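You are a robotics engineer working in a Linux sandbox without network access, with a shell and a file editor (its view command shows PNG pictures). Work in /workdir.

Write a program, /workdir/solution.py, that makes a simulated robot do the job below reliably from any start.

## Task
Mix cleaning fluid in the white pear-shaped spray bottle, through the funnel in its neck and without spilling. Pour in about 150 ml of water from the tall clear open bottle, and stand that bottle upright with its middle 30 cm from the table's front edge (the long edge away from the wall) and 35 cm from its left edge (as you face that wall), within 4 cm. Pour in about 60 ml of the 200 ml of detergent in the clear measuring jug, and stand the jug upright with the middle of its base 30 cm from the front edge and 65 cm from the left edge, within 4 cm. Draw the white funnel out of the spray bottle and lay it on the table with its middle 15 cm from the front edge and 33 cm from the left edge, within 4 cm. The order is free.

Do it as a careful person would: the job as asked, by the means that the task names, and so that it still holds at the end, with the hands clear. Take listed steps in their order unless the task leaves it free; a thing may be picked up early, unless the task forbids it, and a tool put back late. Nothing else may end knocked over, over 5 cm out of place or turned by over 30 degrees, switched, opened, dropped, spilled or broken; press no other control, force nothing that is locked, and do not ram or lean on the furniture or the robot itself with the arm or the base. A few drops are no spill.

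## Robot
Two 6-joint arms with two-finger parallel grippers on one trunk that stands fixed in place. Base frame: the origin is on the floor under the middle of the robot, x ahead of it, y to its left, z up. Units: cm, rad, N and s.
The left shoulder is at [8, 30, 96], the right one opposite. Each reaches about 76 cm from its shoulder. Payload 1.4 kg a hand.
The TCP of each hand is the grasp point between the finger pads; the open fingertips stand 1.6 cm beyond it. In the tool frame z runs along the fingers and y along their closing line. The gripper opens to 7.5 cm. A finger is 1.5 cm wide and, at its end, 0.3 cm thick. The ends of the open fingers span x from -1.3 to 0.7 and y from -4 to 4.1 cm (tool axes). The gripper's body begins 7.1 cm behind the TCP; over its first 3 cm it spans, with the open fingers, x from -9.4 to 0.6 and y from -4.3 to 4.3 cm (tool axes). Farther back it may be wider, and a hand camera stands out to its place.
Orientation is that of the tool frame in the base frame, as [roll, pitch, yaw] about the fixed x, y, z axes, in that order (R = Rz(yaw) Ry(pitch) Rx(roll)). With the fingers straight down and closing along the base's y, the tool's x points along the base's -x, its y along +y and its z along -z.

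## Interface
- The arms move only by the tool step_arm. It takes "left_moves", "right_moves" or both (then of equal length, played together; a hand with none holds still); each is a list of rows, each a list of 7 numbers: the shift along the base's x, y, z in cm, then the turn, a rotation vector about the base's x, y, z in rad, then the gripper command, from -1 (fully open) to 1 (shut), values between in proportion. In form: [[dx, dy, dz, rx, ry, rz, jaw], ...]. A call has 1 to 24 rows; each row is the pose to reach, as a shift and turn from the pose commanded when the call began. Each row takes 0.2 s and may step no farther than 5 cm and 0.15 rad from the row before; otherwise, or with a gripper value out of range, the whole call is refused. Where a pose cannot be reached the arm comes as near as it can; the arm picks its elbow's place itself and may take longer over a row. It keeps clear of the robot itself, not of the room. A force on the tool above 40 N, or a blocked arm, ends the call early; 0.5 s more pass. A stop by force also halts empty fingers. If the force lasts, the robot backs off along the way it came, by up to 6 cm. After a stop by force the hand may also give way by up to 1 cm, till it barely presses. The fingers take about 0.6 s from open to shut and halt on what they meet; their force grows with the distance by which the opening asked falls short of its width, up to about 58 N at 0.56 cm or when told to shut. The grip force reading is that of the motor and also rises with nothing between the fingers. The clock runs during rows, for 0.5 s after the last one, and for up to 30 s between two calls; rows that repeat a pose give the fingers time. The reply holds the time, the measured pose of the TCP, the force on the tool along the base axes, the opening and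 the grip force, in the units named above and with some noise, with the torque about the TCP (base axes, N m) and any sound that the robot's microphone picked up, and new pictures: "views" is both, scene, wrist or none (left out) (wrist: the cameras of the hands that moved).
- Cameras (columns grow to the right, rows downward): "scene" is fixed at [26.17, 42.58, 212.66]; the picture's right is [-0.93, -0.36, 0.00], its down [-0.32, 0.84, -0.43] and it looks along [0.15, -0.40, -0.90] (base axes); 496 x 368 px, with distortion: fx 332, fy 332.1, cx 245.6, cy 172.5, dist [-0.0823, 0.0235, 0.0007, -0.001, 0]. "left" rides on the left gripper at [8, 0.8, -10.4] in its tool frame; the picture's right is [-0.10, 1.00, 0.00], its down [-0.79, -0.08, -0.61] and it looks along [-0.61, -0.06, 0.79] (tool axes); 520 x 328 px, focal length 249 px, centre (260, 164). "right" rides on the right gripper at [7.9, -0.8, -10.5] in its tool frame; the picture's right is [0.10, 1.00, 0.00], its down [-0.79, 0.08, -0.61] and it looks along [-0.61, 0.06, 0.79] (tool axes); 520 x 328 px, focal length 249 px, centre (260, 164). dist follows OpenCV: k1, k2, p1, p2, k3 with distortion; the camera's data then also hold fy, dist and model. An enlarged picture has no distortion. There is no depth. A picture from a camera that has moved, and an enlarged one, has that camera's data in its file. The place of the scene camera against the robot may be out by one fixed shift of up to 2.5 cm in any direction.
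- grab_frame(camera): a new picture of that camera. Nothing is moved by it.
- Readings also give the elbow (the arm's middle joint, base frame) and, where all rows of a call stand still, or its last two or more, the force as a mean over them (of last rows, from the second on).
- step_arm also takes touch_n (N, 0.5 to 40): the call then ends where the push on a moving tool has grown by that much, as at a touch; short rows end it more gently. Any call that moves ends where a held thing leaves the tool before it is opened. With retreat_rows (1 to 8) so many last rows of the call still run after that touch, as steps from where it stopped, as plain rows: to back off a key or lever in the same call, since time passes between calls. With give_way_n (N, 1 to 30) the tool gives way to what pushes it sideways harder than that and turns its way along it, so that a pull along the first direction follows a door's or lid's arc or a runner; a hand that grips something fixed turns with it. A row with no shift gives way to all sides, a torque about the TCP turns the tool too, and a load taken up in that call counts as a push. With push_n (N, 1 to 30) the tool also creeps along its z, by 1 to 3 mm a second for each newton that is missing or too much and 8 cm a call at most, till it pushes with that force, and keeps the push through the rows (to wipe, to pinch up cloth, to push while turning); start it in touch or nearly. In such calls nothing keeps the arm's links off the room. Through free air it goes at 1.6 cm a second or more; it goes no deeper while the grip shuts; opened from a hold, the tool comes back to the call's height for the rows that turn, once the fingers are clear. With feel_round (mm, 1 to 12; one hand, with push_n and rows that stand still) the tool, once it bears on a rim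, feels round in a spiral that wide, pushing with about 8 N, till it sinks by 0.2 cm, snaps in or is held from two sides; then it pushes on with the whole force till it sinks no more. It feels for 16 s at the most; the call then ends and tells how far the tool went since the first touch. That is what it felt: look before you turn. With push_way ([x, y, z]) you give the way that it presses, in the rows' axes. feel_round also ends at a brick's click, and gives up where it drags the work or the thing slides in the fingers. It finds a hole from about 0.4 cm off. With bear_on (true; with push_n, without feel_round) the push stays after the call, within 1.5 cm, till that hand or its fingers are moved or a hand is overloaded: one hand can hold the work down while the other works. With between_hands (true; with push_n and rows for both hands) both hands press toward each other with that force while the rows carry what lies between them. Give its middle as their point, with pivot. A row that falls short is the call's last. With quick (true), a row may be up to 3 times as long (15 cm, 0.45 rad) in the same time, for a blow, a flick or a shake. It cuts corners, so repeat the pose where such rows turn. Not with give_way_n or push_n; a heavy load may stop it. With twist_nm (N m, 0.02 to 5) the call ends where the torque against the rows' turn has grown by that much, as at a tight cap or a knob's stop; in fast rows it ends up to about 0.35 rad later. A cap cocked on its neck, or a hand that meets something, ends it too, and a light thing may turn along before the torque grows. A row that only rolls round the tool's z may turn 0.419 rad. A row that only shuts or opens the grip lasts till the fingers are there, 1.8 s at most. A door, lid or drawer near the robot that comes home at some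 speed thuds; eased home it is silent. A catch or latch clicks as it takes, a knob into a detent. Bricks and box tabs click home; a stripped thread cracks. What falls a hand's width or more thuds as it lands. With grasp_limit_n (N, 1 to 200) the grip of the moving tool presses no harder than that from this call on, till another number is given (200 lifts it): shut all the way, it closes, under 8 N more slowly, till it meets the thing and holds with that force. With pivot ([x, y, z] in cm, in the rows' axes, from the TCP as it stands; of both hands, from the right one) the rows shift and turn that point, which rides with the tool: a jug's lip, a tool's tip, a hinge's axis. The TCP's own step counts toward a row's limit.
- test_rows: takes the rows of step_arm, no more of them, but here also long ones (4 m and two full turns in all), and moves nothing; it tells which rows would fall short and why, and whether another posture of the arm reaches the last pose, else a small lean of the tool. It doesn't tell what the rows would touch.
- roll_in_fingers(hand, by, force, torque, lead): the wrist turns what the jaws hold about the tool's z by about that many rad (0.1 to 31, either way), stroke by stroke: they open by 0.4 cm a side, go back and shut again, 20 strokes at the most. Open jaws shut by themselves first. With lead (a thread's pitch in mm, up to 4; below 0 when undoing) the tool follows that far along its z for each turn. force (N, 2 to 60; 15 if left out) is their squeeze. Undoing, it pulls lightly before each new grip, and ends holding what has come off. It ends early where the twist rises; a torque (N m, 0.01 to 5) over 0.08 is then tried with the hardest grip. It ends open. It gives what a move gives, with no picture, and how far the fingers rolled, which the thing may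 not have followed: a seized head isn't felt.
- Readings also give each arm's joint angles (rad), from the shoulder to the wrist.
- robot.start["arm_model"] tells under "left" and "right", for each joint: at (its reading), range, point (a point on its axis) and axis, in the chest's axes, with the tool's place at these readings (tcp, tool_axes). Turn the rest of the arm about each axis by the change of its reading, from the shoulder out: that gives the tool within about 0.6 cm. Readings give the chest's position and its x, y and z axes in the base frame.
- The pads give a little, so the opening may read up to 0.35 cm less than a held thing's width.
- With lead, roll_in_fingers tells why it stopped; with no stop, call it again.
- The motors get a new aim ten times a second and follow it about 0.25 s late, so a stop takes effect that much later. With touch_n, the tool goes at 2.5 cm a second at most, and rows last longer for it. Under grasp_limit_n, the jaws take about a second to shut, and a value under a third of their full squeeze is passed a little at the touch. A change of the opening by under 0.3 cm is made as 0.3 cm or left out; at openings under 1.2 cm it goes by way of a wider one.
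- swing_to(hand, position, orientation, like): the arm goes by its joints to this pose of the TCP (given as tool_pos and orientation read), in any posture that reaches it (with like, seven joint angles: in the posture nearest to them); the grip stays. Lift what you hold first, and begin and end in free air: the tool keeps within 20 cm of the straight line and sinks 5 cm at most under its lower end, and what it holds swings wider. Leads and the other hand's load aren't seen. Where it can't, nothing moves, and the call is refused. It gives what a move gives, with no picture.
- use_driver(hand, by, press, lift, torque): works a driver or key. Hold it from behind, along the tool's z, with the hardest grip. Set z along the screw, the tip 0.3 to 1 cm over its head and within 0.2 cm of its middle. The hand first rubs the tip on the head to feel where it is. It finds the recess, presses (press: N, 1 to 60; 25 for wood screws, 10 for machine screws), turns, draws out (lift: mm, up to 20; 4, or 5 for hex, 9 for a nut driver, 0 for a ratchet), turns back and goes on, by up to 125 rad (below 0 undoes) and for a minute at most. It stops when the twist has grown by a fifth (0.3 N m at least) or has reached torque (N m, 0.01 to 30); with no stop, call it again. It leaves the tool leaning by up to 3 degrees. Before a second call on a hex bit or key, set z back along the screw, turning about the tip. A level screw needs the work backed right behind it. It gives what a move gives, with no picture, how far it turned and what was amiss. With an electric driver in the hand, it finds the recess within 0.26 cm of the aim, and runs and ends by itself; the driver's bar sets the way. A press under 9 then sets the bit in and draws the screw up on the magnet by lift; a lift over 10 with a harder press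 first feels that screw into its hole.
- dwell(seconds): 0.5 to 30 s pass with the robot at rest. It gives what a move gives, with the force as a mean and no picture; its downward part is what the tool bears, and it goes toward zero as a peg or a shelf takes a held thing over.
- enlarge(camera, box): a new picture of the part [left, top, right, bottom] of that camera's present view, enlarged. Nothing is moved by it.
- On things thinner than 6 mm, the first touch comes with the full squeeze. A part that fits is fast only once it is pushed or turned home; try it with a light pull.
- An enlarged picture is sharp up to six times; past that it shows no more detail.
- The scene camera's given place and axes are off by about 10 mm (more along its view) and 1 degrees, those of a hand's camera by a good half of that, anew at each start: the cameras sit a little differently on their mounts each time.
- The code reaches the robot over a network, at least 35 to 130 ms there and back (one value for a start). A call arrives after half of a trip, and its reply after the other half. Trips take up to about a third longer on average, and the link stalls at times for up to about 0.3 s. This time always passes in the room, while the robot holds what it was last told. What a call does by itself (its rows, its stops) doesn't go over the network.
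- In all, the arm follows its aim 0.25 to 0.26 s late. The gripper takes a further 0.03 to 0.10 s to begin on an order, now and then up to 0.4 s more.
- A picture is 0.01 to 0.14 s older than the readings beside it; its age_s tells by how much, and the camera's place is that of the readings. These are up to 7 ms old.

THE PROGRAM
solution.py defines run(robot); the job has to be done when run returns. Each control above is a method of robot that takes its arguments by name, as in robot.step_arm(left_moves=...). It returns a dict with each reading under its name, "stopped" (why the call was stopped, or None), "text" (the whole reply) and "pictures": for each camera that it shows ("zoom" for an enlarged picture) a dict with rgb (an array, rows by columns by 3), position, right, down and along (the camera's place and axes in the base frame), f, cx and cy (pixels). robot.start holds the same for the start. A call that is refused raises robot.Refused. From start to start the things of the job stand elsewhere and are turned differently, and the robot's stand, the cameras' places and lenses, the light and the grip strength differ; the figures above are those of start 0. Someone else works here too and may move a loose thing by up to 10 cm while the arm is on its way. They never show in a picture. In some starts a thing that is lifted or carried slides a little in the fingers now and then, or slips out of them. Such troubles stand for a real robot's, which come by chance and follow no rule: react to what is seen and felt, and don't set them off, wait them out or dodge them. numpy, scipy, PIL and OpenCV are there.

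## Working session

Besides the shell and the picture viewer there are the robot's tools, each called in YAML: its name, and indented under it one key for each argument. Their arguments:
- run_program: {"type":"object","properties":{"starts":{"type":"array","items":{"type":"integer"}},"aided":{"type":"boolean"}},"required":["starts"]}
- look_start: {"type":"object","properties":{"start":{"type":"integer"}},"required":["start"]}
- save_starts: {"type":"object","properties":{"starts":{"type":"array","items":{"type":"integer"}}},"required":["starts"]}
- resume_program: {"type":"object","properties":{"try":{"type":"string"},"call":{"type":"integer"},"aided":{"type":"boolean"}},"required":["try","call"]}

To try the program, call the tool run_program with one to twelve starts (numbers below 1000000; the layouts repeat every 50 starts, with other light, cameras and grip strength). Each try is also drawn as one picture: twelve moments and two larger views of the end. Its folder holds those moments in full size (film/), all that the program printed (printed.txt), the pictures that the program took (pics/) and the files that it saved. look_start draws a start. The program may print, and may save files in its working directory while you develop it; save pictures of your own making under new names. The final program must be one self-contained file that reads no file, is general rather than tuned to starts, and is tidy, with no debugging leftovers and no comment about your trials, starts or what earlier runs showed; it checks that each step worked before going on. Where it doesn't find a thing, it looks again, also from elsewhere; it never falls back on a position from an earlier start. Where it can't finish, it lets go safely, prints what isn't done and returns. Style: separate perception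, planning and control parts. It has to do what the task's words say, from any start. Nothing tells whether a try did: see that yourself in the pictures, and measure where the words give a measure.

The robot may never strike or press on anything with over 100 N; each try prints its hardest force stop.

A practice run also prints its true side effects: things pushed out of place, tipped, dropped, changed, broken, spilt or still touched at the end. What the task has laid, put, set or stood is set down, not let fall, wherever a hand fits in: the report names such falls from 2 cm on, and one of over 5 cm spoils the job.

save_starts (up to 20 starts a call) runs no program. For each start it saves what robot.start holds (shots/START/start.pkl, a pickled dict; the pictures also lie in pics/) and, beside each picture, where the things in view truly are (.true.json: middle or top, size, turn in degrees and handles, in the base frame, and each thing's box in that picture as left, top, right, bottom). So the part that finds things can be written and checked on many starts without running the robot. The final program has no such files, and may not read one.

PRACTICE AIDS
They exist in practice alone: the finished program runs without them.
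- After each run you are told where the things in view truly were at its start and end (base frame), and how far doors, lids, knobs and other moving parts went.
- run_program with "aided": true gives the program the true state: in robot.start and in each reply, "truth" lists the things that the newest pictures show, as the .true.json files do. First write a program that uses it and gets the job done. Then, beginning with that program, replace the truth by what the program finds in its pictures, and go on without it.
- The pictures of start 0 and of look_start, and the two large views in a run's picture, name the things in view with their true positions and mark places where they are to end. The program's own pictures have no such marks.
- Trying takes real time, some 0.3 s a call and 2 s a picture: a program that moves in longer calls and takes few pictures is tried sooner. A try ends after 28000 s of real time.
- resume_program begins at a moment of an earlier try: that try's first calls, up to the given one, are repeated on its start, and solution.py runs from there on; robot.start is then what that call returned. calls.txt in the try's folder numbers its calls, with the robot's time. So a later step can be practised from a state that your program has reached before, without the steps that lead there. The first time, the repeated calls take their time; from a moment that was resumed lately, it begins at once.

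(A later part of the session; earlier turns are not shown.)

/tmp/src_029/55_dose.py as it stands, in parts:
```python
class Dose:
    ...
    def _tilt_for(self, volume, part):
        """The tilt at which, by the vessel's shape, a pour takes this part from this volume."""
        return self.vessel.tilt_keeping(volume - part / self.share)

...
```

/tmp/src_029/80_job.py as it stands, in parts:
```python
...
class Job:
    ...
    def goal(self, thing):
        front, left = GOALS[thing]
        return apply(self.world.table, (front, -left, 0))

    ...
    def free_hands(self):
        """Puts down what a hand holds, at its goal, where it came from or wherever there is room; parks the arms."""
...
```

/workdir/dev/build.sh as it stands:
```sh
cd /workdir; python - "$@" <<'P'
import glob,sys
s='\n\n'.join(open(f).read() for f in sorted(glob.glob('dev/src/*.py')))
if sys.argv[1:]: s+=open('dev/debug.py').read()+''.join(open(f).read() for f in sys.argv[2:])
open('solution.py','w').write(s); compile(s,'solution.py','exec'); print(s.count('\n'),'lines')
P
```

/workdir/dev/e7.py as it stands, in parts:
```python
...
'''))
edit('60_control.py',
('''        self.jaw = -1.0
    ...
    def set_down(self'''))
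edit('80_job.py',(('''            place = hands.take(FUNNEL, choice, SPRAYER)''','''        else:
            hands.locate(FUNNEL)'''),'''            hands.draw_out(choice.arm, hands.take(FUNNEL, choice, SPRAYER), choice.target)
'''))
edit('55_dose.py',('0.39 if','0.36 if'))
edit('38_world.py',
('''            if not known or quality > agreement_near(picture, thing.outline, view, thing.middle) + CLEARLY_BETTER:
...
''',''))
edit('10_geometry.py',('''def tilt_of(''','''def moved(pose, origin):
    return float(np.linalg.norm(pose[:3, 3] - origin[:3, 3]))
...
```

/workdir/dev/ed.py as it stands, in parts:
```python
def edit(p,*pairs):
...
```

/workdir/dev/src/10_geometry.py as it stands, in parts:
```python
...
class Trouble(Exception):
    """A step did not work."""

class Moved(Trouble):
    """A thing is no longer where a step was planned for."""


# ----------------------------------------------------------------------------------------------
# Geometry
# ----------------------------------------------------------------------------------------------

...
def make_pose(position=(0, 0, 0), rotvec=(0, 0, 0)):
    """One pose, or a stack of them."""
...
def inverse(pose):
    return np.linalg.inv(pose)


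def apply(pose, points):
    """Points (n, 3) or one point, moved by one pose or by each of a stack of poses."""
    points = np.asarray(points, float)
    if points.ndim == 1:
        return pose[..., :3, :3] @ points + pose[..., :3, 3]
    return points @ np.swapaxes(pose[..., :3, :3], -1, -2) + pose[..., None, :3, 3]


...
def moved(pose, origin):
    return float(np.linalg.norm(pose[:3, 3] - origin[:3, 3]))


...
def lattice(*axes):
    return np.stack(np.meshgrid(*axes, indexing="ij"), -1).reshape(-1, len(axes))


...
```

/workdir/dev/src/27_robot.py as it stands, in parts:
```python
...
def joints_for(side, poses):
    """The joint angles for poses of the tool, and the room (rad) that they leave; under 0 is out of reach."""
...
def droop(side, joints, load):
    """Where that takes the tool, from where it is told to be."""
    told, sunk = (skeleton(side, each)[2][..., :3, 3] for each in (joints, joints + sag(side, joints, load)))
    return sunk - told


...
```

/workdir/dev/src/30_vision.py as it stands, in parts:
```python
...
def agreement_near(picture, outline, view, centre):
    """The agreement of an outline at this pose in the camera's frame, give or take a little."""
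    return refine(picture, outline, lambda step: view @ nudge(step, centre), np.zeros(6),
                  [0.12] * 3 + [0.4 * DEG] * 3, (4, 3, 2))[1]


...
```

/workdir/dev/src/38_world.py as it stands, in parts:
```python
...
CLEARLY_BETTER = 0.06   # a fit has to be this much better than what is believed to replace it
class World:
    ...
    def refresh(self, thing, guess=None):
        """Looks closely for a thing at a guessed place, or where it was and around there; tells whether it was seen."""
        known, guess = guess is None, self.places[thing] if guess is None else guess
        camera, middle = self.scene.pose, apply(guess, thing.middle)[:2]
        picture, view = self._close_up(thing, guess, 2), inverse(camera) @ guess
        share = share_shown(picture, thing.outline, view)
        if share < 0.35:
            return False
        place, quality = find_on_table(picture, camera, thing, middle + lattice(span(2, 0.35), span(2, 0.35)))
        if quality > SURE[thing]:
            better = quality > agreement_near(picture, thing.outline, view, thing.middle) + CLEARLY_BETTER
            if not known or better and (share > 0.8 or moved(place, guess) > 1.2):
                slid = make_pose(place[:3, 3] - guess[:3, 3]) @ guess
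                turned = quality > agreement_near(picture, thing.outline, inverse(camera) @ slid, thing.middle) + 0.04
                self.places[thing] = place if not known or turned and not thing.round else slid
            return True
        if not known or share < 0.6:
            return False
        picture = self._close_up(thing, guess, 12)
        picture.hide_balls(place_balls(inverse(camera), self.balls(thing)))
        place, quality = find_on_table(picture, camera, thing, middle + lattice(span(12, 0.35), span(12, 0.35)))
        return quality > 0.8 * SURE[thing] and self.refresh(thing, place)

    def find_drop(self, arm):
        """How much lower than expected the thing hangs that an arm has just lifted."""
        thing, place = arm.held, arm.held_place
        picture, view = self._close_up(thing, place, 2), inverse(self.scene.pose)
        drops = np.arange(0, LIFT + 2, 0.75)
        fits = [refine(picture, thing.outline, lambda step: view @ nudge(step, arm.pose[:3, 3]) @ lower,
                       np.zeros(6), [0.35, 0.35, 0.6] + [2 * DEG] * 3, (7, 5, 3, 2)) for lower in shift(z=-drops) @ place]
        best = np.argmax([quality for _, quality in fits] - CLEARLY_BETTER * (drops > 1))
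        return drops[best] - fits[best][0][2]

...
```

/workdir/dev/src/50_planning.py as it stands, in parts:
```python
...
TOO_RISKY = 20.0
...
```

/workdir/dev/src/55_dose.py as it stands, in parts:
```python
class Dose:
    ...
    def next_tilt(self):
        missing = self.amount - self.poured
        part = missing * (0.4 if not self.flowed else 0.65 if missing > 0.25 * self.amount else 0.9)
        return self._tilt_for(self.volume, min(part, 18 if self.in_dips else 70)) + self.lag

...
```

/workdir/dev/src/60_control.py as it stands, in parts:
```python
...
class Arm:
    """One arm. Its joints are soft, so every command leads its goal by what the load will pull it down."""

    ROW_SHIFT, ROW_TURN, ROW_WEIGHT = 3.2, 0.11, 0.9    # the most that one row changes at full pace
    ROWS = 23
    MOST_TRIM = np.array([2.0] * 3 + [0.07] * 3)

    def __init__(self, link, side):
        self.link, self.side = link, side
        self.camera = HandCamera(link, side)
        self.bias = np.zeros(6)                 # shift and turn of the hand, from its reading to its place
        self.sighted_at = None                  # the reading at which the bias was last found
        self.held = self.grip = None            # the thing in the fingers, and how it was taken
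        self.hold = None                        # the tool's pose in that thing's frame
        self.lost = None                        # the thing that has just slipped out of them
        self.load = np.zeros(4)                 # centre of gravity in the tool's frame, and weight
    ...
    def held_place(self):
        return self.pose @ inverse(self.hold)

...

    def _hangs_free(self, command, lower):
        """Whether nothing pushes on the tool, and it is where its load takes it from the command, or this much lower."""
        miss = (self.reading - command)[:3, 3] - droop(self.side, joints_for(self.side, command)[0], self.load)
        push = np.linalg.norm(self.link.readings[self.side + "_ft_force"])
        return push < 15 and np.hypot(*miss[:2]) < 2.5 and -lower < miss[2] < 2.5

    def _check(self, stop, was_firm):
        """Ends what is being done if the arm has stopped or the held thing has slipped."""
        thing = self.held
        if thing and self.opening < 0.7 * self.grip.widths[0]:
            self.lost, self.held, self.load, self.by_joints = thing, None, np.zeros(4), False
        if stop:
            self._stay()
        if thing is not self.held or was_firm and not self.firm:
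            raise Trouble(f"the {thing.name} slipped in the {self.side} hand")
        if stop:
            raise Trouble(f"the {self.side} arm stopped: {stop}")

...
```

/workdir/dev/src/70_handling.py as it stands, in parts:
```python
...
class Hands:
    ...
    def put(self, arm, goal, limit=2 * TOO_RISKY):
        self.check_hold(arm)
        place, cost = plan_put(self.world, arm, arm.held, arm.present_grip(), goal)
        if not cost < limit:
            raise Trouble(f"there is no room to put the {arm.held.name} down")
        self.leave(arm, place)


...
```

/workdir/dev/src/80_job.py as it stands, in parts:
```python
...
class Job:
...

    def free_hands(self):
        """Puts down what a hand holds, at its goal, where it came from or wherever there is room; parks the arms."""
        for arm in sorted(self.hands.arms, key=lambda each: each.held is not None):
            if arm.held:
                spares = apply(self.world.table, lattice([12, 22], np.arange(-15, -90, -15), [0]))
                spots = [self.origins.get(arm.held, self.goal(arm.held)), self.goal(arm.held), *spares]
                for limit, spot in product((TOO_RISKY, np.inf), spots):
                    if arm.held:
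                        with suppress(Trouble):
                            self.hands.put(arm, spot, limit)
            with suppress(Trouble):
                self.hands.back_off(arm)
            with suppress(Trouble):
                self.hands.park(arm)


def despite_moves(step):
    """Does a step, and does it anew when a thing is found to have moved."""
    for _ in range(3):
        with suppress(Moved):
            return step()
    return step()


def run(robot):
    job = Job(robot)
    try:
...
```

```bash
cd /workdir && sed -n '205,400p' runs/032_start28/debug.txt | grep -E "TROUBLE|STAY|text|let go|shut|HOLD|TRUESLIDE|drop|  move" | cut -c1-215 | head -48; cat runs/032_start28/printed.txt
```

```text
683.3   TRUESLIDE W [-1.  -2.8  0.3] 5.58 5.58 tilt 44.6/46 err [ 0.2  0.5 -0.2]
686.0 STAY lead [0.2 0.1 3.3] [-0.9 -6.   0.2] joints [0.459, 0.356, 0.0, 1.084, 0.401, 1.489, -0.918] cmd [-0.46  0.34  1.06  0.34 -0.07  0.95] [-8.5, 4.6, -11.5] [-0.2, -0.03, -0.06] trim [ 0. -0. -0.] [0. 0. 0.]
686.9 TROUBLE the left arm stopped: something is in its way
693.1   TRUESLIDE W [ 1.   2.8 -0.3] 5.58 5.58 tilt 0.2/2 err [-0.3  1.2 -0.2]
705.2 let go left [ 59.4   9.7 103.7] az-39 pitch10 miss [-0.1  0.1  0.3] [ 0.2 -0.3  0. ] trim [0. 0. 0.] [0. 0. 0.] [92.0, 114.9]
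732.7 shut left W 5.59 [ 59.5   9.6 103.6] az-34 pitch11 off [ 0.  -0.  -0.1] [-0.2 -0.3  0.1] trim [ 0.1 -0.1 -0.4] [0.2 0.8 0.1]
736.1   text: ['stopped in row 11 (left hand): the arm was blocked; the commanded pose is now the measured one']
736.9   move left [ 57.    8.6 110.7] az-35 pitch3 miss [ 0.   0.  -2.1] [0.8 2.7 0.1] load [2.94]
736.9 drop 0.3 foot believed 93.5 true [93.0, 116.3] #117
738.5 STAY lead [0.3 0.  0.5] [-0.4 -1.6 -0.4] joints [0.278, 0.236, 0.0, 1.665, -0.318, 1.115, -0.096] cmd [-0.27  0.24  1.66 -0.35 -0.47  0.1 ] [-2.0, -0.3, 0.3] [0.03, 0.21, 0.07] trim [ 0. -0. -0.] [0. 0. 0.]
739.4 TROUBLE the left arm stopped: something is in its way
740.3 STAY lead [-0.   0.2  0.5] [-0.  -1.4  0.4] joints [0.283, 0.215, 0.0, 1.719, -0.387, 1.134, -0.082] cmd [-0.28  0.21  1.73 -0.41 -0.43  0.09] [4.3, -1.1, 2.1] [-0.06, 0.17, -0.02] trim [0. 0. 0.] [0. 0. 0.]
741.2 TROUBLE the left arm stopped: something is in its way
743.0 STAY lead [ 0.6  0.3 -0.4] [0.3 0.2 1.2] joints [0.281, 0.339, 0.0, 1.583, -0.393, 1.304, -0.042] cmd [-0.28  0.36  1.57 -0.39 -0.25  0.05] [-9.6, 2.3, -1.0] [0.1, 0.03, -0.03] trim [0. 0. 0.] [0. 0. 0.]
743.9 TROUBLE the left arm stopped: something is in its way
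747.7 STAY lead [-0.2  0.4  0.2] [-0.2 -0.5  1. ] joints [0.105, -0.279, 0.0, 2.234, -0.445, 1.501, 0.017] cmd [-0.1  -0.29  2.24 -0.45 -0.05 -0.02] [5.3, -1.2, 2.5] [-0.04, -0.02, -0.03] trim [0. 0. 0.] [0. 0. 0.]
748.5 TROUBLE the left arm stopped: something is in its way
750.4 STAY lead [-0.3 -0.5 -0.3] [-0.8  0.7 -0.8] joints [0.328, -0.361, 0.0, 2.293, -0.426, 1.588, -0.021] cmd [-0.34 -0.37  2.3  -0.43  0.01  0.  ] [5.9, 0.3, 4.2] [0.2, 0.13, -0.05] trim [0. 0. 0.] [0. 0. 0.]
751.2 TROUBLE the left arm stopped: something is in its way
754.0 STAY lead [-0.1 -0.7 -0.2] [-0.1  0.6 -1.6] joints [0.623, -0.197, 0.0, 2.171, -0.468, 1.6, -0.059] cmd [-0.63 -0.18  2.16 -0.46  0.01  0.05] [-6.4, 5.4, 0.5] [0.08, 0.03, 0.04] trim [0. 0. 0.] [0. 0. 0.]
754.8 TROUBLE the left arm stopped: something is in its way
757.7 STAY lead [ 0.  -0.5  0.8] [-1.6 -0.6 -0.4] joints [0.902, 0.134, 0.0, 1.817, -0.424, 1.827, -0.054] cmd [-0.91  0.15  1.8  -0.44  0.25  0.04] [-5.3, 7.7, -2.3] [0.01, 0.05, 0.02] trim [0. 0. 0.] [0. 0. 0.]
758.5 TROUBLE the left arm stopped: something is in its way
761.5 STAY lead [-0.3 -0.6  0.1] [-0.9  0.1 -0.5] joints [1.049, 0.585, 0.0, 1.194, -0.258, 1.946, -0.044] cmd [-1.06  0.6   1.18 -0.26  0.37  0.03] [-3.2, 7.8, -0.6] [0.04, -0.03, 0.01] trim [0. 0. 0.] [0. 0. 0.]
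762.4 TROUBLE the left arm stopped: something is in its way
768.2 STAY lead [0.  0.6 0.8] [-0.5 -1.3  0.9] joints [0.707, -0.171, 0.0, 2.166, -0.51, 1.847, 0.016] cmd [-0.7  -0.19  2.17 -0.52  0.28 -0.01] [5.2, -5.5, 1.0] [-0.05, -0.04, 0.02] trim [0. 0. 0.] [0. 0. 0.]
769.0 TROUBLE the left arm stopped: something is in its way
771.8 STAY lead [ 0.5  0.5 -0.2] [1.1 0.5 0.9] joints [0.326, -0.04, 0.0, 2.047, -0.508, 1.518, 0.012] cmd [-0.32 -0.03  2.03 -0.49 -0.05  0.  ] [-6.2, 0.4, 0.0] [-0.21, 0.04, 0.08] trim [0. 0. 0.] [0. 0. 0.]
772.7 TROUBLE the left arm stopped: something is in its way
772.7 TROUBLE there is no room to put the water bottle down
782.9 STAY lead [0.4 0.1 0.2] [-0.9 -0.1  0.9] joints [1.028, 0.546, 0.0, 1.265, -0.258, 2.484, 0.079] cmd [-1.02  0.56  1.24 -0.25  0.93 -0.09] [-4.2, 5.0, -1.1] [0.02, 0.06, -0.11] trim [0. 0. 0.] [0. 0. 0.]
783.7 TROUBLE the left arm stopped: something is in its way
783.7 TROUBLE there is no room to put the water bottle down
793.9 STAY lead [ 0.3 -0.3 -0.6] [ 0.2 -0.   0.1] joints [0.276, 0.187, 0.0, 1.763, -0.4, 1.147, -0.082] cmd [-0.28  0.2   1.76 -0.42 -0.41  0.08] [-1.7, 1.8, 2.4] [0.13, 0.2, -0.05] trim [0. 0. 0.] [0. 0. 0.]
794.7 TROUBLE the left arm stopped: something is in its way
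796.5 STAY lead [ 0.5  0.1 -0.3] [ 0.3 -0.1  0.7] joints [0.278, 0.339, 0.0, 1.581, -0.387, 1.309, -0.04] cmd [-0.28  0.36  1.57 -0.39 -0.25  0.05] [-8.8, 2.2, -1.6] [-0.02, 0.12, -0.04] trim [0. 0. 0.] [0. 0. 0.]
797.4 TROUBLE the left arm stopped: something is in its way
801.2 STAY lead [-0.2  0.4  0.2] [-0.  -0.3  0.8] joints [0.106, -0.278, 0.0, 2.236, -0.45, 1.51, 0.019] cmd [-0.1  -0.29  2.24 -0.45 -0.05 -0.02] [4.7, 0.0, 3.1] [-0.04, 0.0, -0.04] trim [0. 0. 0.] [0. 0. 0.]
802.0 TROUBLE the left arm stopped: something is in its way
803.9 STAY lead [-0.4 -0.3 -0.3] [-0.5  0.6 -0.9] joints [0.332, -0.358, 0.0, 2.293, -0.433, 1.592, -0.016] cmd [-0.34 -0.37  2.31 -0.43  0.01  0.  ] [3.3, 0.0, 1.8] [0.07, -0.03, 0.01] trim [0. 0. 0.] [0. 0. 0.]
804.8 TROUBLE the left arm stopped: something is in its way
807.5 STAY lead [-0.2 -0.8 -0.2] [-0.1  0.7 -1.9] joints [0.623, -0.195, 0.0, 2.171, -0.471, 1.606, -0.059] cmd [-0.63 -0.18  2.16 -0.47  0.01  0.05] [-3.7, 3.6, -1.4] [0.14, -0.03, 0.09] trim [0. 0. 0.] [0. 0. 0.]
808.3 TROUBLE the left arm stopped: something is in its way
811.2 STAY lead [-0.  -0.5  0.8] [-1.5 -0.8 -0.6] joints [0.904, 0.136, 0.0, 1.815, -0.424, 1.834, -0.051] cmd [-0.91  0.15  1.8  -0.44  0.26  0.05] [-5.6, 7.2, -4.5] [0.06, 0.03, 0.0] trim [0. 0. 0.] [0. 0. 0.]
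812.0 TROUBLE the left arm stopped: something is in its way
815.0 STAY lead [-0.2 -0.6  0.1] [-1.   0.1 -0.6] joints [1.051, 0.588, 0.0, 1.19, -0.257, 1.951, -0.042] cmd [-1.06  0.6   1.17 -0.26  0.37  0.03] [-5.3, 11.0, -4.8] [0.0, -0.03, -0.04] trim [0. 0. 0.] [0. 0. 0.]
815.9 TROUBLE the left arm stopped: something is in its way
822.6 STAY lead [-0.   0.6  0.6] [-0.1 -0.9  0.9] joints [0.614, -0.199, 0.0, 2.192, -0.508, 1.81, 0.024] cmd [-0.61 -0.21  2.19 -0.51  0.25 -0.02] [2.6, -4.2, 1.1] [0.0, 0.0, 0.04] trim [0. 0. 0.] [0. 0. 0.]
Trying again, as the left arm stopped: something is in its way.
Trying again, as the left arm stopped: something is in its way.
Trying again, as the water bottle slid in the fingers.
Trying again, as the water bottle slid in the fingers.
Trying again, as the left arm stopped: something is in its way.
Trying again, as the left arm stopped: something is in its way.
Trying again, as the left arm stopped: something is in its way.
Giving up, as the water bottle could not be dealt with.
Poured about 43 ml of water.
Poured about 58 ml of detergent.
Not done: pouring the water, putting the water bottle in its place, putting the funnel in its place.
```

```bash
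cd /workdir/dev && python - <<'P'
from ed import edit
edit('10_geometry.py',('''class Moved(Trouble):
    """A thing is no longer where a step was planned for."""
''','''class Moved(Trouble):
    """A thing is no longer where a step was planned for."""


class Stopped(Trouble):
    """An arm did not get where it was sent."""
'''))
edit('60_control.py',(('    def _hangs_free','    def _check'),'''    def _hangs_free(self, command, lower):
        """Whether only friction shows in the force, and the tool is between its command and this far under its droop."""
        sunk = droop(self.side, joints_for(self.side, command)[0], self.load)
        miss = (self.reading - command)[:3, 3] - sunk
        push = np.linalg.norm(self.link.readings[self.side + "_ft_force"])
        return push < self.MOST_FRICTION and np.hypot(*miss[:2]) < 2.5 and -lower < miss[2] < 1.5 - sunk[2]

'''),
('''    MOST_TRIM = np.array([2.0] * 3 + [0.07] * 3)
''','''    MOST_TRIM = np.array([2.0] * 3 + [0.07] * 3)
    MOST_FRICTION = 25.0
'''),
('''            raise Trouble(f"the {self.side} arm stopped: {stop}")''','''            raise Stopped(f"the {self.side} arm stopped: {stop}")'''))
edit('80_job.py',(('    def free_hands','def despite_moves'),'''    def free_hands(self):
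        """Empties the hands and parks the arms."""
        for arm in sorted(self.hands.arms, key=lambda each: each.held is not None):
            for step in (self.put_away, self.hands.back_off, self.hands.park):
                with suppress(Trouble):
                    step(arm)

    def put_away(self, arm):
        """Puts down what a hand holds: where it came from, at its goal or wherever there is room.

        An arm that is stopped on the way is not sent on; it puts the thing down right beneath it.
        """
        if arm.held:
            spares = apply(self.world.table, lattice([12, 22], np.arange(-15, -90, -15), [0]))
            spots = [self.origins.get(arm.held, self.goal(arm.held)), self.goal(arm.held), *spares]
            for limit, spot in product((TOO_RISKY, np.inf), spots):
                try:
                    return self.hands.put(arm, spot, limit)
                except Trouble as trouble:
                    if isinstance(trouble, Stopped) or not arm.held:
                        break
        if arm.held:
            self.hands.put(arm, arm.held_place[:3, 3], np.inf)


'''))
edit('55_dose.py',('''        part = missing * (0.4 if not self.flowed else 0.65 if missing > 0.25 * self.amount else 0.9)
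        return self._tilt_for(self.volume, min(part, 18 if self.in_dips else 70)) + self.lag''','''        part = missing * (0.4 if not self.flowed else 0.65 if missing > 0.25 * self.amount else 0.8)
        return self._tilt_for(self.volume, np.clip(part, 0.08 * self.amount, 18 if self.in_dips else 70)) + self.lag'''))
edit('38_world.py',(('            better = quality > agreement_near','            return True\n        if not known'),'''            self.places[thing] = self._least_change(picture, thing, place, quality, share) if known else place
'''),
('''    def find_drop(self, arm):''','''    def _least_change(self, picture, thing, seen, quality, share):
        """A thing is believed to have shifted or turned only if enough of it shows, and that fits clearly better."""
        old, view = self.places[thing], inverse(self.scene.pose)
        shifted, far = make_pose((seen - old)[:3, 3]) @ old, moved(seen, old) > 1.2
        for place, least_share, margin in ((old, 0.8, CLEARLY_BETTER), (shifted, 0.97, 0.04)):
            hidden = share < least_share and not far
            if hidden or quality < agreement_near(picture, thing.outline, view @ place, thing.middle) + margin:
                return place
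        return shifted if thing.round else seen

    def find_drop(self, arm):'''))
P
sed -n '/def refresh/,/def find_drop/p' src/38_world.py; cat src/50_planning.py
```

```text
    def refresh(self, thing, guess=None):
        """Looks closely for a thing at a guessed place, or where it was and around there; tells whether it was seen."""
        known, guess = guess is None, self.places[thing] if guess is None else guess
        camera, middle = self.scene.pose, apply(guess, thing.middle)[:2]
        picture, view = self._close_up(thing, guess, 2), inverse(camera) @ guess
        share = share_shown(picture, thing.outline, view)
        if share < 0.35:
            return False
        place, quality = find_on_table(picture, camera, thing, middle + lattice(span(2, 0.35), span(2, 0.35)))
        if quality > SURE[thing]:
            self.places[thing] = self._least_change(picture, thing, place, quality, share) if known else place
            return True
        if not known or share < 0.6:
            return False
        picture = self._close_up(thing, guess, 12)
        picture.hide_balls(place_balls(inverse(camera), self.balls(thing)))
        place, quality = find_on_table(picture, camera, thing, middle + lattice(span(12, 0.35), span(12, 0.35)))
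        return quality > 0.8 * SURE[thing] and self.refresh(thing, place)

    def _least_change(self, picture, thing, seen, quality, share):
        """A thing is believed to have shifted or turned only if enough of it shows, and that fits clearly better."""
        old, view = self.places[thing], inverse(self.scene.pose)
        shifted, far = make_pose((seen - old)[:3, 3]) @ old, moved(seen, old) > 1.2
        for place, least_share, margin in ((old, 0.8, CLEARLY_BETTER), (shifted, 0.97, 0.04)):
            hidden = share < least_share and not far
            if hidden or quality < agreement_near(picture, thing.outline, view @ place, thing.middle) + margin:
                return place
        return shifted if thing.round else seen

    def find_drop(self, arm):
# ----------------------------------------------------------------------------------------------
# Planning: free space and routes
# ----------------------------------------------------------------------------------------------

TOO_RISKY = 20.0


def tool_pose(position, azimuth, pitch):
    """The tool pointing toward the azimuth and down by the pitch, with its camera under it."""
    return make_pose(position) @ turn(z=azimuth) @ turn(y=np.pi / 2 + pitch)


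def rest_pose(side):
    return tool_pose((29, 38 * SIDES[side], 113), 17 * DEG * SIDES[side], 20 * DEG)


def lookout_pose(side, table):
    """A pose from which the hand's camera overlooks the table."""
    position = np.array([24, 28 * SIDES[side], 112.0])
    azimuth = bearing(apply(table, (25, -50, 0)) - position)
    return tool_pose(position + 6 * heading(azimuth), np.clip(azimuth, -40 * DEG, 40 * DEG), 55 * DEG)


def clearance(balls, obstacles):
    """For each set of balls in a stack, the narrowest gap to the obstacles."""
    flat = balls.reshape(-1, 4)
    gaps = (cdist(flat[:, :3], obstacles[:, :3]) - obstacles[:, 3]).min(1, initial=99) - flat[:, 3]
    return gaps.reshape(balls.shape[:-1]).min(-1)


def shortfall(value, enough):
    return np.maximum(1 - value / enough, 0) ** 2


class Space:
    """The room that one arm has, with a given opening and maybe a thing in its fingers."""

    def __init__(self, world, arm, opening, thing=None, hold=None):
        self.arm = arm
        self.obstacles = world.balls(arm, thing)
        self.clutter, self.blind_spots = world.clutter, world.blind_spots
        self.hand = hand_balls(opening)
        self.cargo, self.load = np.zeros((0, 4)), np.zeros(4)
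        if thing and hold is not None:
            self.cargo = place_balls(inverse(hold), thing.balls)
            self.load = place_balls(inverse(hold), thing.usual_load[None])[0]

    def risk(self, poses):
        """For each pose of the tool: 0 where all is wide, more near things and where the arm is strained."""
        flat = poses.reshape(-1, 4, 4)
        joints, room = joints_for(self.arm.side, self.arm.to_reading(flat))
        risks = np.full(len(flat), np.inf)
        reachable = np.flatnonzero(room > 0.04)
        for first in range(0, len(reachable), 200):
            part = reachable[first:first + 200]
            links = arm_balls(self.arm.side, joints[part]) + np.r_[self.arm.bias[:2], 0, 0]
            own = np.concatenate([place_balls(flat[part], self.hand), links], 1)
            balls = np.concatenate([own, place_balls(flat[part], self.cargo)], 1)
            gap, height = clearance(balls, self.obstacles), (own[..., 2] - own[..., 3]).min(1) - TABLE_HEIGHT
            sinks = np.linalg.norm(droop(self.arm.side, joints[part], self.load), axis=1)
            risks[part] = (6 * shortfall(gap, 4) + 20 * shortfall(gap, 0.6) + 25 * shortfall(height, 2)
                           + 3 * shortfall(room[part], 0.3) + 3 * np.maximum(sinks - MOST_LEAD + 0.5, 0) ** 2
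                           + 2 * np.minimum(shortfall(clearance(balls, self.clutter), 2), 3))
        return risks.reshape(poses.shape[:-2])

    def blindness(self, poses):
        """For each pose of the tool, a cost if the camera has failed to see from about there."""
        eyes = (poses @ self.arm.camera.mount)[..., None, :3, 3]
        return 6.0 * (np.linalg.norm(eyes - self.blind_spots, axis=-1) < 6).sum(-1)

    def route(self, start, goal):
        """Poses by which straight moves lead from start to goal."""
        rng, count = np.random.default_rng(0), 250
        steps = np.clip(rng.uniform(-0.2, 1.2, (count, 1)), 0, 1) * difference(goal, start)
        vias = nudge(steps, start[:3, 3]) @ start
        scale = rng.uniform(0.2, 1, count)
        vias[:, :3, :3] = turn(z=rng.normal(0, 20 * DEG, count) * scale)[:, :3, :3] @ vias[:, :3, :3]
        vias[:, :3, 3] += rng.uniform((-24, -16, -3), (6, 16, 22), (count, 3)) * scale[:, None]
        if not len(self.cargo):
            ends = joints_for(self.arm.side, self.arm.to_reading(np.array([start, goal])))[0]
            joints = np.linspace(*ends, 20) + rng.normal(0, 0.12, (20, 6))
            vias[:20] = self.arm.to_place(skeleton(self.arm.side, joints)[2])
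        cargo = place_balls(vias, self.cargo)
        aloft = (cargo[..., 2] - cargo[..., 3]).min(1, initial=999) > TABLE_HEIGHT + LIFT - 0.5
        nodes = np.concatenate([[start, goal], vias[aloft & (self.risk(vias) < 2)][:60]])
        limit = max(TOO_RISKY, np.nan_to_num(self.risk(nodes[:2]), posinf=0).max() + 1)
        costs = 6 + cdist(nodes[:, :3, 3], nodes[:, :3, 3]) + 10 * cdist(*[nodes[:, :3, :3].reshape(-1, 9)] * 2)
        checked = set()
        while True:
            lengths, previous = dijkstra(costs, indices=0, return_predecessors=True)
            if not np.isfinite(lengths[1]):
                raise Trouble(f"there is no free way for the {self.arm.side} arm")
            path = [1]
            while path[0]:
                path.insert(0, previous[path[0]])
            legs = set(zip(path, path[1:])) - checked
            if not legs:
                return nodes[path[1:]]
            for a, b in legs:
                risks = self.risk(between(nodes[a], nodes[b]))
                costs[a, b] = costs[b, a] = costs[a, b] + 4 * risks.sum() if risks.max() < limit else np.inf
                checked |= {(a, b), (b, a)}


# ----------------------------------------------------------------------------------------------
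# Planning: grips, places and pours
# ----------------------------------------------------------------------------------------------

# way: poses of the tool in the thing's frame; it looks from the first two and shuts at the last.
# widths: between which openings the fingers halt if they have the thing.
Grip = namedtuple("Grip", "way opening force widths")
Choice = namedtuple("Choice", "cost arm grip place target")

# While a vessel tips, its lip stays this far short of the funnel's middle and this far over its rim.
POUR_WAYS = {BOTTLE: {"tilt": [0, 25, 45, 58, 72, 90], "short": [11, 6.5, 3, 1.5, 1, 1], "over": [6, 8, 9, 7, 4.5, 3.5]},
             JUG: {"tilt": [0, 25, 45, 60, 80], "short": [10.5, 6.5, 3.5, 1.6, 1.4], "over": [4, 5, 6.5, 5, 4]}}
WATCH_TILT = 45 * DEG


def side_grips(vessel):
    """Grips from which a roll of the wrist tips the vessel, to the left or to the right."""
    for azimuth in (-np.pi / 2, np.pi / 2):
        if vessel is BOTTLE:
            way = [tool_pose(height * UP - back * heading(azimuth), azimuth, pitch * DEG)
                   for back, height, pitch in ((14.5, 13.5, 28), (6.5, 12.2, 11), (-0.6, 11.7, 11))]
            yield Grip(np.array(way), FULL_OPENING, 200, (5.0, 6.2))
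        else:
            way = [tool_pose([-9.55, 0, height] - back * heading(azimuth), azimuth, pitch * DEG)
                   for back, height, pitch in ((10, 11, 28), (4.5, 8.7, 20), (0, 8.7, 20))]
            yield Grip(np.array(way), 3.2, 200, (0.6, 1.6))


def rim_grips(thing):
    """Grips that come down astride the rim, leaning as the wall flares, away from a spout, handle or tab."""
    if thing is JUG:
        angles, radius, force, widths = np.r_[45:150:10, -45:-150:-10], 5.85, 200, (0.15, 1.3)
        ways = [((9, 19.5, 33), (-0.3, 17.3, 33), (-0.3, 13.2, 35))]
    else:
        angles, radius, force, widths = np.r_[40:321:10], 4.65, 20, (0.08, 1.1)
        ways = [((8, 12.8, 24), (0.4, 12.2, 21), (0.4, 9.8, 27)), ((8, 12.4, 17), (0.4, 11.9, 14), (0.4, 9.6, 20))]
    for angle, quarter in lattice(angles, [-90, 90]) * DEG:
        for stops in ways:
            way = [turn(z=angle) @ shift(radius, -back * np.sign(quarter), height) @ turn(y=5 * DEG)
                   @ tool_pose((0, 0, 0), quarter, pitch * DEG) for back, height, pitch in stops]
            yield Grip(np.array(way), 3.0, force, widths)


def stem_grips():
    """Grips for a funnel that stands on its mouth."""
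    for azimuth in np.arange(0, 360, 15) * DEG:
        way = [tool_pose(height * UP - back * heading(azimuth), azimuth, 35 * DEG)
               for back, height in ((10, 12), (4, 9), (0, 7.8))]
        yield Grip(inverse(FUNNEL_UPTURNED) @ np.array(way), 4.0, 20, (0.5, 1.8))


def handling_costs(world, arm, thing, grip, places, stops=3):
    """The risk of taking the thing from each of these places, or (by two stops of the way) of leaving it there."""
    hold = grip.way[-1]
    space, ways = Space(world, arm, grip.opening, thing), places[:, None] @ grip.way[-stops:]
    empty = space.risk(ways).max(1) + space.blindness(ways[:, :2]).max(1) * (stops > 2)
    laden = np.full(len(places), np.inf)
    open_to = empty < TOO_RISKY
    lifted = shift(z=np.array([0, LIFT])) @ places[open_to, None] @ hold
    laden[open_to] = Space(world, arm, np.mean(grip.widths), thing, hold).risk(lifted).max(1)
    slant = wrap(bearing((places @ hold)[:, :3, 2]) - bearing(places[:, :3, 3] - shoulder_of(arm.side)))
    return np.maximum(empty, laden) + 0.5 * slant ** 2


def plan_put(world, arm, thing, grip, goal):
    """The cheapest pose in which to leave the thing at the goal, and its cost."""
    offsets = np.r_[[[0, 0, 0]], 1.5 * heading(np.arange(0, 360, 60) * DEG)]
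    resting = np.eye(4)[None]
    if thing is FUNNEL:     # on its side, with the tab where it keeps the funnel from rolling, or on its mouth
        resting = np.r_[FUNNEL_LYING @ turn(z=np.array([-46, 46]) * DEG), [FUNNEL_UPTURNED]]
        resting = make_pose(-apply(resting, FUNNEL_MIDDLE) * [1, 1, 0]) @ resting
    offset, yaw, rest = lattice(range(len(offsets)), range(0, 360, 10), range(len(resting))).T
    places = standing(np.c_[goal[:2] + offsets[offset, :2], yaw * DEG]) @ resting[rest]
    costs = handling_costs(world, arm, thing, grip, places, 2) + 1.0 * (offset > 0)
    return places[costs.argmin()], costs.min()


def pour_poses(sprayer, vessel, stance, tilts):
    """Poses of the vessel as it tips over the funnel.

    The stance is the direction it tips to, and a bank about its own axis, which saves reach.
    """
    way, (direction, bank) = POUR_WAYS[vessel], stance
    short, over = (np.interp(np.divide(tilts, DEG), way["tilt"], way[key]) for key in ("short", "over"))
    lip = make_pose(sprayer[:3, 3] + SPRAYER_TOP * UP) @ turn(z=direction) @ shift(-short, 0, over)
    return lip @ turn(y=tilts) @ make_pose(-vessel.lip) @ turn(z=bank)


def gauge_pose(upright, volume):
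    """The hand leans the bottle till its camera, which looks up at the water's surface, sees the table mirrored there."""
    return upright @ turn(y=-np.interp(volume, [120, 270], [15, 0]) * DEG)


def plan_gauges(world, arm, upright, volume):
    """Poses in which to try to read the bottle's level, best with nothing behind the bottle."""
    yaws = span(40, 10) * DEG
    turned = nudge(np.c_[np.zeros((len(yaws), 5)), yaws], upright[:3, 3]) @ upright
    space = Space(world, arm, arm.opening, BOTTLE, arm.hold)
    risks = space.risk(np.array([turned, gauge_pose(turned, volume - 70)])).max(0)
    on_the_way = (yaws * yaws[:, None] >= 0) & (np.abs(yaws) <= np.abs(yaws[:, None]))
    behind = place_balls(standing(np.c_[turned[:, :2, 3], bearing(turned[:, :3, 2])]),
                         lattice(np.arange(10, 50, 5.0), [0], [8], [0]))
    costs = (np.where(on_the_way, risks, 0).max(1) + 2 * yaws ** 2
             + 3 * np.minimum(shortfall(clearance(behind, space.obstacles), 7), 1))
    poses = turned[best_apart(-np.minimum(costs, 1e3 + yaws ** 2), yaws[:, None], 2, 15 * DEG)]
    poses = poses[:1 + (space.risk(between(*poses)).max() < TOO_RISKY / 2)]
    return [*gauge_pose(poses, volume), gauge_pose(poses[0], volume - 70), gauge_pose(poses[0], volume + 70)]


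def pour_tilts(vessel, kept):
    return np.linspace(0, vessel.tilt_keeping(kept) + 5 * DEG, 10)


def plan_pour(world, arm, vessel, grip, kept):
    """The cheapest stance in which to tip the vessel till it keeps this much, and its cost."""
    stances = lattice(np.arange(0, 360, 8), span(24, 6)) * DEG
    poses = pour_poses(world.places[SPRAYER], vessel, stances.T[..., None], pour_tilts(vessel, kept)) @ grip.way[-1]
    costs = 0.5 * (1 + SIDES[arm.side] * np.sin(stances[:, 0]) + np.cos(stances[:, 0]) ** 2)
    costs += (2 if vessel.round else 20) * stances[:, 1] ** 2
    if vessel is BOTTLE:    # it has to be gauged, and the wrist is not to hide it from the other hand
        poses = np.concatenate([poses, gauge_pose(poses[:, :1], kept)], 1)
        costs += 2.5 * np.maximum(SIDES[arm.side] * bearing(poses[:, 0, :3, 2]) + 15 * DEG, 0)
    risks = Space(world, arm, np.mean(grip.widths), vessel, grip.way[-1]).risk(poses)
    costs += risks.max(1) + 0.3 * risks.mean(1)
    return stances[costs.argmin()], costs.min()


def pouring_grips(world, vessel, kept, goal):
    """The arms and grips with which the vessel can be poured from (if kept is given) and stood at its goal."""
    for arm in world.arms:
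        for grip in side_grips(vessel):
            cost = plan_put(world, arm, vessel, grip, goal)[1]
            if kept is not None:
                cost += plan_pour(world, arm, vessel, grip, kept)[1]
            if cost < TOO_RISKY:
                yield arm, grip, cost


def cheapest(choices, what):
    best = min(choices, key=lambda choice: choice.cost, default=None)
    if best is None or not best.cost < 2 * TOO_RISKY:
        raise Trouble(f"no arm has room to {what}")
    return best


def pick_choices(world, vessel, grips):
    """Ways to take the vessel, as it stands, with one of the pouring grips."""
    places = world.places[vessel] @ turn(z=np.arange(0, 360 if vessel.round else 1, 5) * DEG)
    for arm, grip, later in grips:
        costs = handling_costs(world, arm, vessel, grip, places)
        if costs.min() < TOO_RISKY:
            yield Choice(costs.min() + later, arm, grip, places[costs.argmin()], None)


def turn_choices(world, grips):
    """Ways to take the jug by its rim and stand it where its handle is within reach, or nearer to that."""
    place, yaws = world.places[JUG], np.arange(0, 360, 12) * DEG
    spots = lattice(world.table[0, 3] + np.arange(12, 27, 3.5), place[1, 3] + span(12, 4))
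    targets = standing(np.c_[np.repeat(spots, len(yaws), 0), np.tile(yaws, len(spots))])
    later = np.full((len(spots), len(yaws)), np.inf)
    for arm, grip, cost in grips:
        costs = handling_costs(world, arm, JUG, grip, targets).reshape(later.shape)
        later = np.minimum(later, cost + ndimage.maximum_filter1d(costs, 3, mode="wrap"))
    apart = np.abs(wrap(yaws[:, None] - yaws))
    later = (later[:, None] + 4 * (apart > 0.01) + 2 * apart).min(2).ravel()
    later += 0.05 * np.linalg.norm(targets[:, :3, 3] - place[:3, 3], axis=1)
    for grip in rim_grips(JUG):
        for arm in world.arms:
            first = handling_costs(world, arm, JUG, grip, place[None])[0]
            if first < TOO_RISKY:
                costs = 3 + first + later + handling_costs(world, arm, JUG, grip, targets, 2)
                yield Choice(costs.min(), arm, grip, place, targets[costs.argmin()])


def plan_vessel(world, vessel, kept, goal):
    """How to take the vessel. Where the choice has a target, it is only to be stood there for a better grip."""
    grips = list(pouring_grips(world, vessel, kept, goal))
    choices = list(pick_choices(world, vessel, grips))
    easy = min((cost for _, _, cost in grips), default=0) + 3
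    if vessel is JUG and grips and not any(choice.cost < easy for choice in choices):
        choices += turn_choices(world, grips)
    return cheapest(choices, f"handle the {vessel.name}")


def draw_poses(seated, arm, lean):
    """Poses of the funnel on its way up through the neck. Leaning it toward the arm saves reach."""
    axis = np.cross(UP, unit((shoulder_of(arm.side) - seated[:3, 3]) * [1, 1, 0]))
    rises, shares = np.array([1.2, 2.5, 4.0, 6.0]), np.array([0.2, 0.5, 0.8, 1.0])
    leaning = nudge(np.c_[np.zeros((4, 3)), lean * shares[:, None] * axis], apply(seated, (16.5 - FUNNEL_SEAT) * UP))
    return leaning @ shift(z=rises) @ seated


def draw_choices(world, goal):
    """Ways to take the funnel and draw it out, such that it can be laid at its goal."""
    seated = world.places[SPRAYER] @ shift(z=FUNNEL_SEAT)
    leans = np.array([0, 8, 16, 24]) * DEG
    for arm in world.arms:
        space = Space(world, arm, 3.0, SPRAYER)
        draws = np.array([draw_poses(seated, arm, lean) for lean in leans])
        for grip in rim_grips(FUNNEL):
            way = seated @ grip.way
            costs = (space.risk(way).max() + space.blindness(way[:2]).max() + 8 * (way[-1, 2, 2] + 0.5)
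                     + space.risk(draws @ grip.way[-1]).max(1) + 3 * leans)
            if costs.min() < TOO_RISKY:
                cost = costs.min() + plan_put(world, arm, FUNNEL, grip, goal)[1]
                yield Choice(cost, arm, grip, seated, leans[costs.argmin()])


def pick_up_choices(world, goal):
    """Ways to take the funnel from the table, such that it can be laid at its goal."""
    place = world.places[FUNNEL]
    for arm in world.arms:
        for grip in [*rim_grips(FUNNEL), *stem_grips()]:
            cost = handling_costs(world, arm, FUNNEL, grip, place[None])[0]
            if cost < TOO_RISKY:
                yield Choice(cost + plan_put(world, arm, FUNNEL, grip, goal)[1], arm, grip, place, None)


def plan_watch(world, watcher, arm, stance, volume, kept):
    """A pose from which the free hand's camera sees the spray bottle and the liquid in the vessel over it."""
    vessel, sprayer = arm.held, world.places[SPRAYER]
    way = pour_poses(sprayer, vessel, stance, np.r_[WATCH_TILT, pour_tilts(vessel, kept)[::3]])
    swept = [arm.balls(pose @ arm.hold) for pose in way]
    space = Space(world, watcher, FULL_OPENING)
    space.obstacles = np.concatenate([space.obstacles, *swept, *place_balls(way, vessel.balls)]) + [0, 0, 0, 2]
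    surface = apply(way[0], vessel.filled(volume, way[0, 2, :3])[-2000::100])
    marks = surface if vessel is JUG else apply(way[0], lattice([-2, 2], [-2, 2], [0, 3, 20, 23]))
    sights = [(marks, 10, [vessel]), (apply(way[0], vessel.balls[:, :3]), 10, [vessel]),
              (apply(sprayer, lattice([-3, 3], [-3, 3], np.linspace(0, SPRAYER_TOP, 6))), 8, [vessel, SPRAYER])]
    target = (apply(way[0], vessel.middle) + apply(sprayer, SPRAYER.middle)) / 2
    eyes = lattice(np.arange(14, 48, 5.0), target[1] + SIDES[watcher.side] * np.arange(0, 50, 5.0), [104, 109, 114, 119])
    rays = unit(target - eyes)
    rolls, leads = lattice(span(90, 30), [16, 22, 30]).T * DEG
    aimed = tool_pose(eyes, bearing(rays), -np.arcsin(rays[:, 2]))[:, None]
    poses = aimed @ turn(z=rolls) @ turn(y=leads) @ make_pose(-watcher.camera.mount[:3, 3])
    costs = space.risk(poses) + space.blindness(poses)
    costs += ((4 if vessel is JUG else 1.5) * (rays @ heading(stance[0])) ** 2
              + 0.005 * (eyes[:, 2] - surface[0, 2]) ** 2
              + 0.004 * (np.linalg.norm(target - eyes, axis=1) - 36) ** 2)[:, None]
    for points, weight, but in sights:
        blockers = np.r_[swept[0], world.balls(arm, watcher, *but)] + [0, 0, 0, 0.6]
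        seen = watcher.camera.covers(apply(inverse(poses), points)) & in_sight(eyes, points, blockers)[:, None]
        costs += weight * (1 - seen.mean(2))
    if not np.isfinite(costs.min()):
        raise Trouble(f"the {watcher.side} hand has no place to watch from")
    return poses.reshape(-1, 4, 4)[costs.argmin()]


def in_sight(eyes, points, balls):
    """For each eye and each point: whether no ball lies between them."""
    rays, centres = points - eyes[:, None], balls[:, :3] - eyes[:, None]
    along = np.clip(rays @ np.swapaxes(centres, 1, 2) / dot(rays, rays)[..., None], 0, 1)
    return (np.linalg.norm(along[..., None] * rays[:, :, None] - centres[:, None], axis=-1) > balls[:, 3]).all(2)
```

```bash
cd /workdir && bash dev/build.sh dev
```

```text
2352 lines
```

run_program:
  starts: [28,36,37,38,39]
  aided: true

```text
start 28: the program ran to its end; ended at 454 s after 479 calls; force stops 0; side effects: none; picture: runs/033_start28/film.png
truly, at the start (base frame, cm): water bottle middle [53.5, 12.5, 103.4], turned 50.0 degrees; spray bottle middle [55.0, -4.0, 100.2], turned -90.0 degrees; brown table top [74.5, -15.0, 92.0], turned -90.0 degrees; measuring jug middle [45.5, -30.6, 99.2], turned -175.0 degrees; funnel middle [55.0, -3.1, 109.4], turned -90.0 degrees; spray head middle [65.3, -42.0, 93.5], turned to -0.0 degrees (shut 0.0, open 360.0)
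truly, at the end (base frame, cm): water bottle middle [64.1, 9.8, 103.4], turned 47.0 degrees; spray bottle middle [55.0, -4.0, 100.2], turned -89.0 degrees; brown table top [74.5, -15.0, 92.0], turned -90.0 degrees; measuring jug middle [65.1, -21.4, 99.2], turned -76.0 degrees; funnel middle [50.0, 10.5, 94.1], turned -20.0 degrees; spray head middle [65.3, -42.0, 93.5], turned to -0.0 degrees (shut 0.0, open 360.0)
truly, parts that move: spray head turns from 0 (shut) to 360 (open) degrees: -0 at the start, -0 to -0 on the way, -0 at the end; spray head trigger turns from 0 (shut) to 20 (open) degrees: -0 at the start, -0 to -0 on the way, -0 at the end; spray nozzle turns from 0 (shut) to 180 (open) degrees: 90 at the start, 90 to 90 on the way, 90 at the end; dip tube turns from 0 (shut) to 60 (open) degrees: -0 at the start, -0 to -0 on the way, -0 at the end
Poured about 154 ml of water.
Poured about 57 ml of detergent.
All done.

start 36: the program ran to its end; ended at 431 s after 369 calls; force stops 0; side effects: none; picture: runs/033_start36/film.png
truly, at the start (base frame, cm): water bottle middle [52.8, 17.1, 103.4], turned 146.0 degrees; spray bottle middle [55.0, -4.0, 100.2], turned -90.0 degrees; brown table top [74.5, -15.0, 92.0], turned -90.0 degrees; measuring jug middle [44.8, -25.4, 99.2], turned 8.0 degrees; funnel middle [55.0, -3.1, 109.4], turned -90.0 degrees; spray head middle [65.3, -42.0, 93.5], turned to -0.0 degrees (shut 0.0, open 360.0); spray nozzle middle [67.7, -46.2, 93.0], turned to 90.0 degrees (shut 0.0, open 180.0)
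truly, at the end (base frame, cm): water bottle middle [64.4, 10.0, 103.4], turned 131.0 degrees; spray bottle middle [55.0, -4.0, 100.2], turned -90.0 degrees; brown table top [74.5, -15.0, 92.0], turned -90.0 degrees; measuring jug middle [65.1, -21.8, 99.2], turned -67.0 degrees; funnel middle [50.1, 11.5, 94.2], turned 44.0 degrees; spray head middle [65.3, -42.0, 93.5], turned to -0.0 degrees (shut 0.0, open 360.0); spray head collar middle [68.1, -39.6, 93.8], turned 130.0 degrees; spray nozzle middle [67.7, -46.2, 93.0], turned to 90.0 degrees (shut 0.0, open 180.0); spray head trigger middle [69.6, -43.3, 93.4], turned to -0.0 degrees (shut 0.0, open 20.0)
truly, parts that move: spray head turns from 0 (shut) to 360 (open) degrees: -0 at the start, -0 to -0 on the way, -0 at the end; spray nozzle turns from 0 (shut) to 180 (open) degrees: 90 at the start, 90 to 90 on the way, 90 at the end; spray head trigger turns from 0 (shut) to 20 (open) degrees: -0 at the start, -0 to -0 on the way, -0 at the end; dip tube turns from 0 (shut) to 60 (open) degrees: -0 at the start, -0 to -0 on the way, -0 at the end; dip tube turns from 0 (shut) to 60 (open) degrees: -0.6 at the start, -0.6 to -0.6 on the way, -0.6 at the end; dip tube turns from 0 (shut) to 60 (open) degrees: -0 at the start, -0 to -0 on the way, -0 at the end
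Poured about 149 ml of water.
Poured about 57 ml of detergent.
All done.

start 37: the program ran to its end; ended at 376 s after 346 calls; force stops 0; side effects: none; picture: runs/033_start37/film.png
truly, at the start (base frame, cm): water bottle middle [52.9, 23.4, 103.4], turned -116.0 degrees; spray bottle middle [54.5, -2.6, 100.2], turned -91.0 degrees; brown table top [74.5, -15.0, 92.0], turned -90.0 degrees; measuring jug middle [47.4, -24.6, 99.2], turned -20.0 degrees; funnel middle [54.5, -1.7, 109.4], turned -91.0 degrees; spray head middle [65.3, -42.0, 93.5], turned to -0.0 degrees (shut 0.0, open 360.0)
truly, at the end (base frame, cm): water bottle middle [64.5, 10.3, 103.4], turned -136.0 degrees; spray bottle middle [54.5, -2.6, 100.2], turned -91.0 degrees; brown table top [74.5, -15.0, 92.0], turned -90.0 degrees; measuring jug middle [64.9, -21.4, 99.2], turned -68.0 degrees; funnel middle [50.7, 10.1, 94.5], turned -20.0 degrees; spray head middle [65.3, -42.0, 93.5], turned to -0.0 degrees (shut 0.0, open 360.0); spray head collar middle [68.1, -39.6, 93.8], turned 130.0 degrees
truly, parts that move: spray head turns from 0 (shut) to 360 (open) degrees: -0 at the start, -0 to -0 on the way, -0 at the end; spray nozzle turns from 0 (shut) to 180 (open) degrees: 90 at the start, 90 to 90 on the way, 90 at the end; spray head trigger turns from 0 (shut) to 20 (open) degrees: -0 at the start, -0 to -0 on the way, -0 at the end
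Poured about 157 ml of water.
Poured about 60 ml of detergent.
All done.

start 38: the program ran to its end; ended at 442 s after 371 calls; force stops 0; side effects: none; picture: runs/033_start38/film.png
truly, at the start (base frame, cm): water bottle middle [52.0, 20.1, 103.4], turned -155.0 degrees; spray bottle middle [50.0, 1.0, 100.2], turned -90.0 degrees; brown table top [69.5, -10.0, 92.0], turned -90.0 degrees; measuring jug middle [41.0, -19.7, 99.2], turned -173.0 degrees; funnel middle [50.0, 1.9, 109.4], turned -90.0 degrees; spray head middle [60.3, -37.0, 93.5], turned to -0.0 degrees (shut 0.0, open 360.0); spray nozzle middle [62.7, -41.2, 93.0], turned to 90.0 degrees (shut 0.0, open 180.0); spray head collar middle [63.1, -34.6, 93.8], turned 130.0 degrees; spray head trigger middle [64.6, -38.3, 93.4], turned to -0.0 degrees (shut 0.0, open 20.0)
truly, at the end (base frame, cm): water bottle middle [59.4, 14.5, 103.4], turned -175.0 degrees; spray bottle middle [50.0, 1.0, 100.2], turned -90.0 degrees; brown table top [69.5, -10.0, 92.0], turned -90.0 degrees; measuring jug middle [60.8, -16.0, 99.2], turned -42.0 degrees; funnel middle [44.2, 16.2, 94.2], turned -23.0 degrees; spray head middle [60.3, -37.0, 93.5], turned to -0.0 degrees (shut 0.0, open 360.0); spray head collar middle [63.1, -34.6, 93.8], turned 130.0 degrees; spray head trigger middle [64.6, -38.3, 93.4], turned to -0.0 degrees (shut 0.0, open 20.0)
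truly, parts that move: spray head turns from 0 (shut) to 360 (open) degrees: -0 at the start, -0 to -0 on the way, -0 at the end; spray nozzle turns from 0 (shut) to 180 (open) degrees: 90 at the start, 90 to 90 on the way, 90 at the end; spray head trigger turns from 0 (shut) to 20 (open) degrees: -0 at the start, -0 to -0 on the way, -0 at the end
Trying again, as the water bottle slid in the fingers.
Poured about 147 ml of water.
Poured about 58 ml of detergent.
All done.

start 39: the program ran to its end; ended at 402 s after 349 calls; force stops 0; side effects: none; picture: runs/033_start39/film.png
truly, at the start (base frame, cm): water bottle middle [55.7, 17.0, 103.4], turned -30.0 degrees; spray bottle middle [53.5, -2.4, 100.2], turned 94.0 degrees; brown table top [74.5, -15.0, 92.0], turned -90.0 degrees; measuring jug middle [52.3, -31.1, 99.2], turned -5.0 degrees; funnel middle [53.6, -3.3, 109.4], turned 94.0 degrees; spray head middle [65.3, -42.0, 93.5], turned to -0.0 degrees (shut 0.0, open 360.0)
truly, at the end (base frame, cm): water bottle middle [64.2, 9.9, 103.4], turned -46.0 degrees; spray bottle middle [53.5, -2.4, 100.2], turned 94.0 degrees; brown table top [74.5, -15.0, 92.0], turned -90.0 degrees; measuring jug middle [64.3, -22.1, 99.2], turned -72.0 degrees; funnel middle [50.1, 12.2, 94.5], turned 20.0 degrees; spray head middle [65.3, -42.0, 93.5], turned to -0.0 degrees (shut 0.0, open 360.0); spray head collar middle [68.1, -39.6, 93.8], turned 130.0 degrees
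truly, parts that move: spray head turns from 0 (shut) to 360 (open) degrees: -0 at the start, -0 to -0 on the way, -0 at the end; spray nozzle turns from 0 (shut) to 180 (open) degrees: 90 at the start, 90 to 90 on the way, 90 at the end; spray head trigger turns from 0 (shut) to 20 (open) degrees: -0 at the start, -0 to -0 on the way, -0 at the end; dip tube turns from 0 (shut) to 60 (open) degrees: -0.4 at the start, -0.4 to -0.4 on the way, -0.4 at the end
Poured about 159 ml of water.
Poured about 62 ml of detergent.
All done.
```

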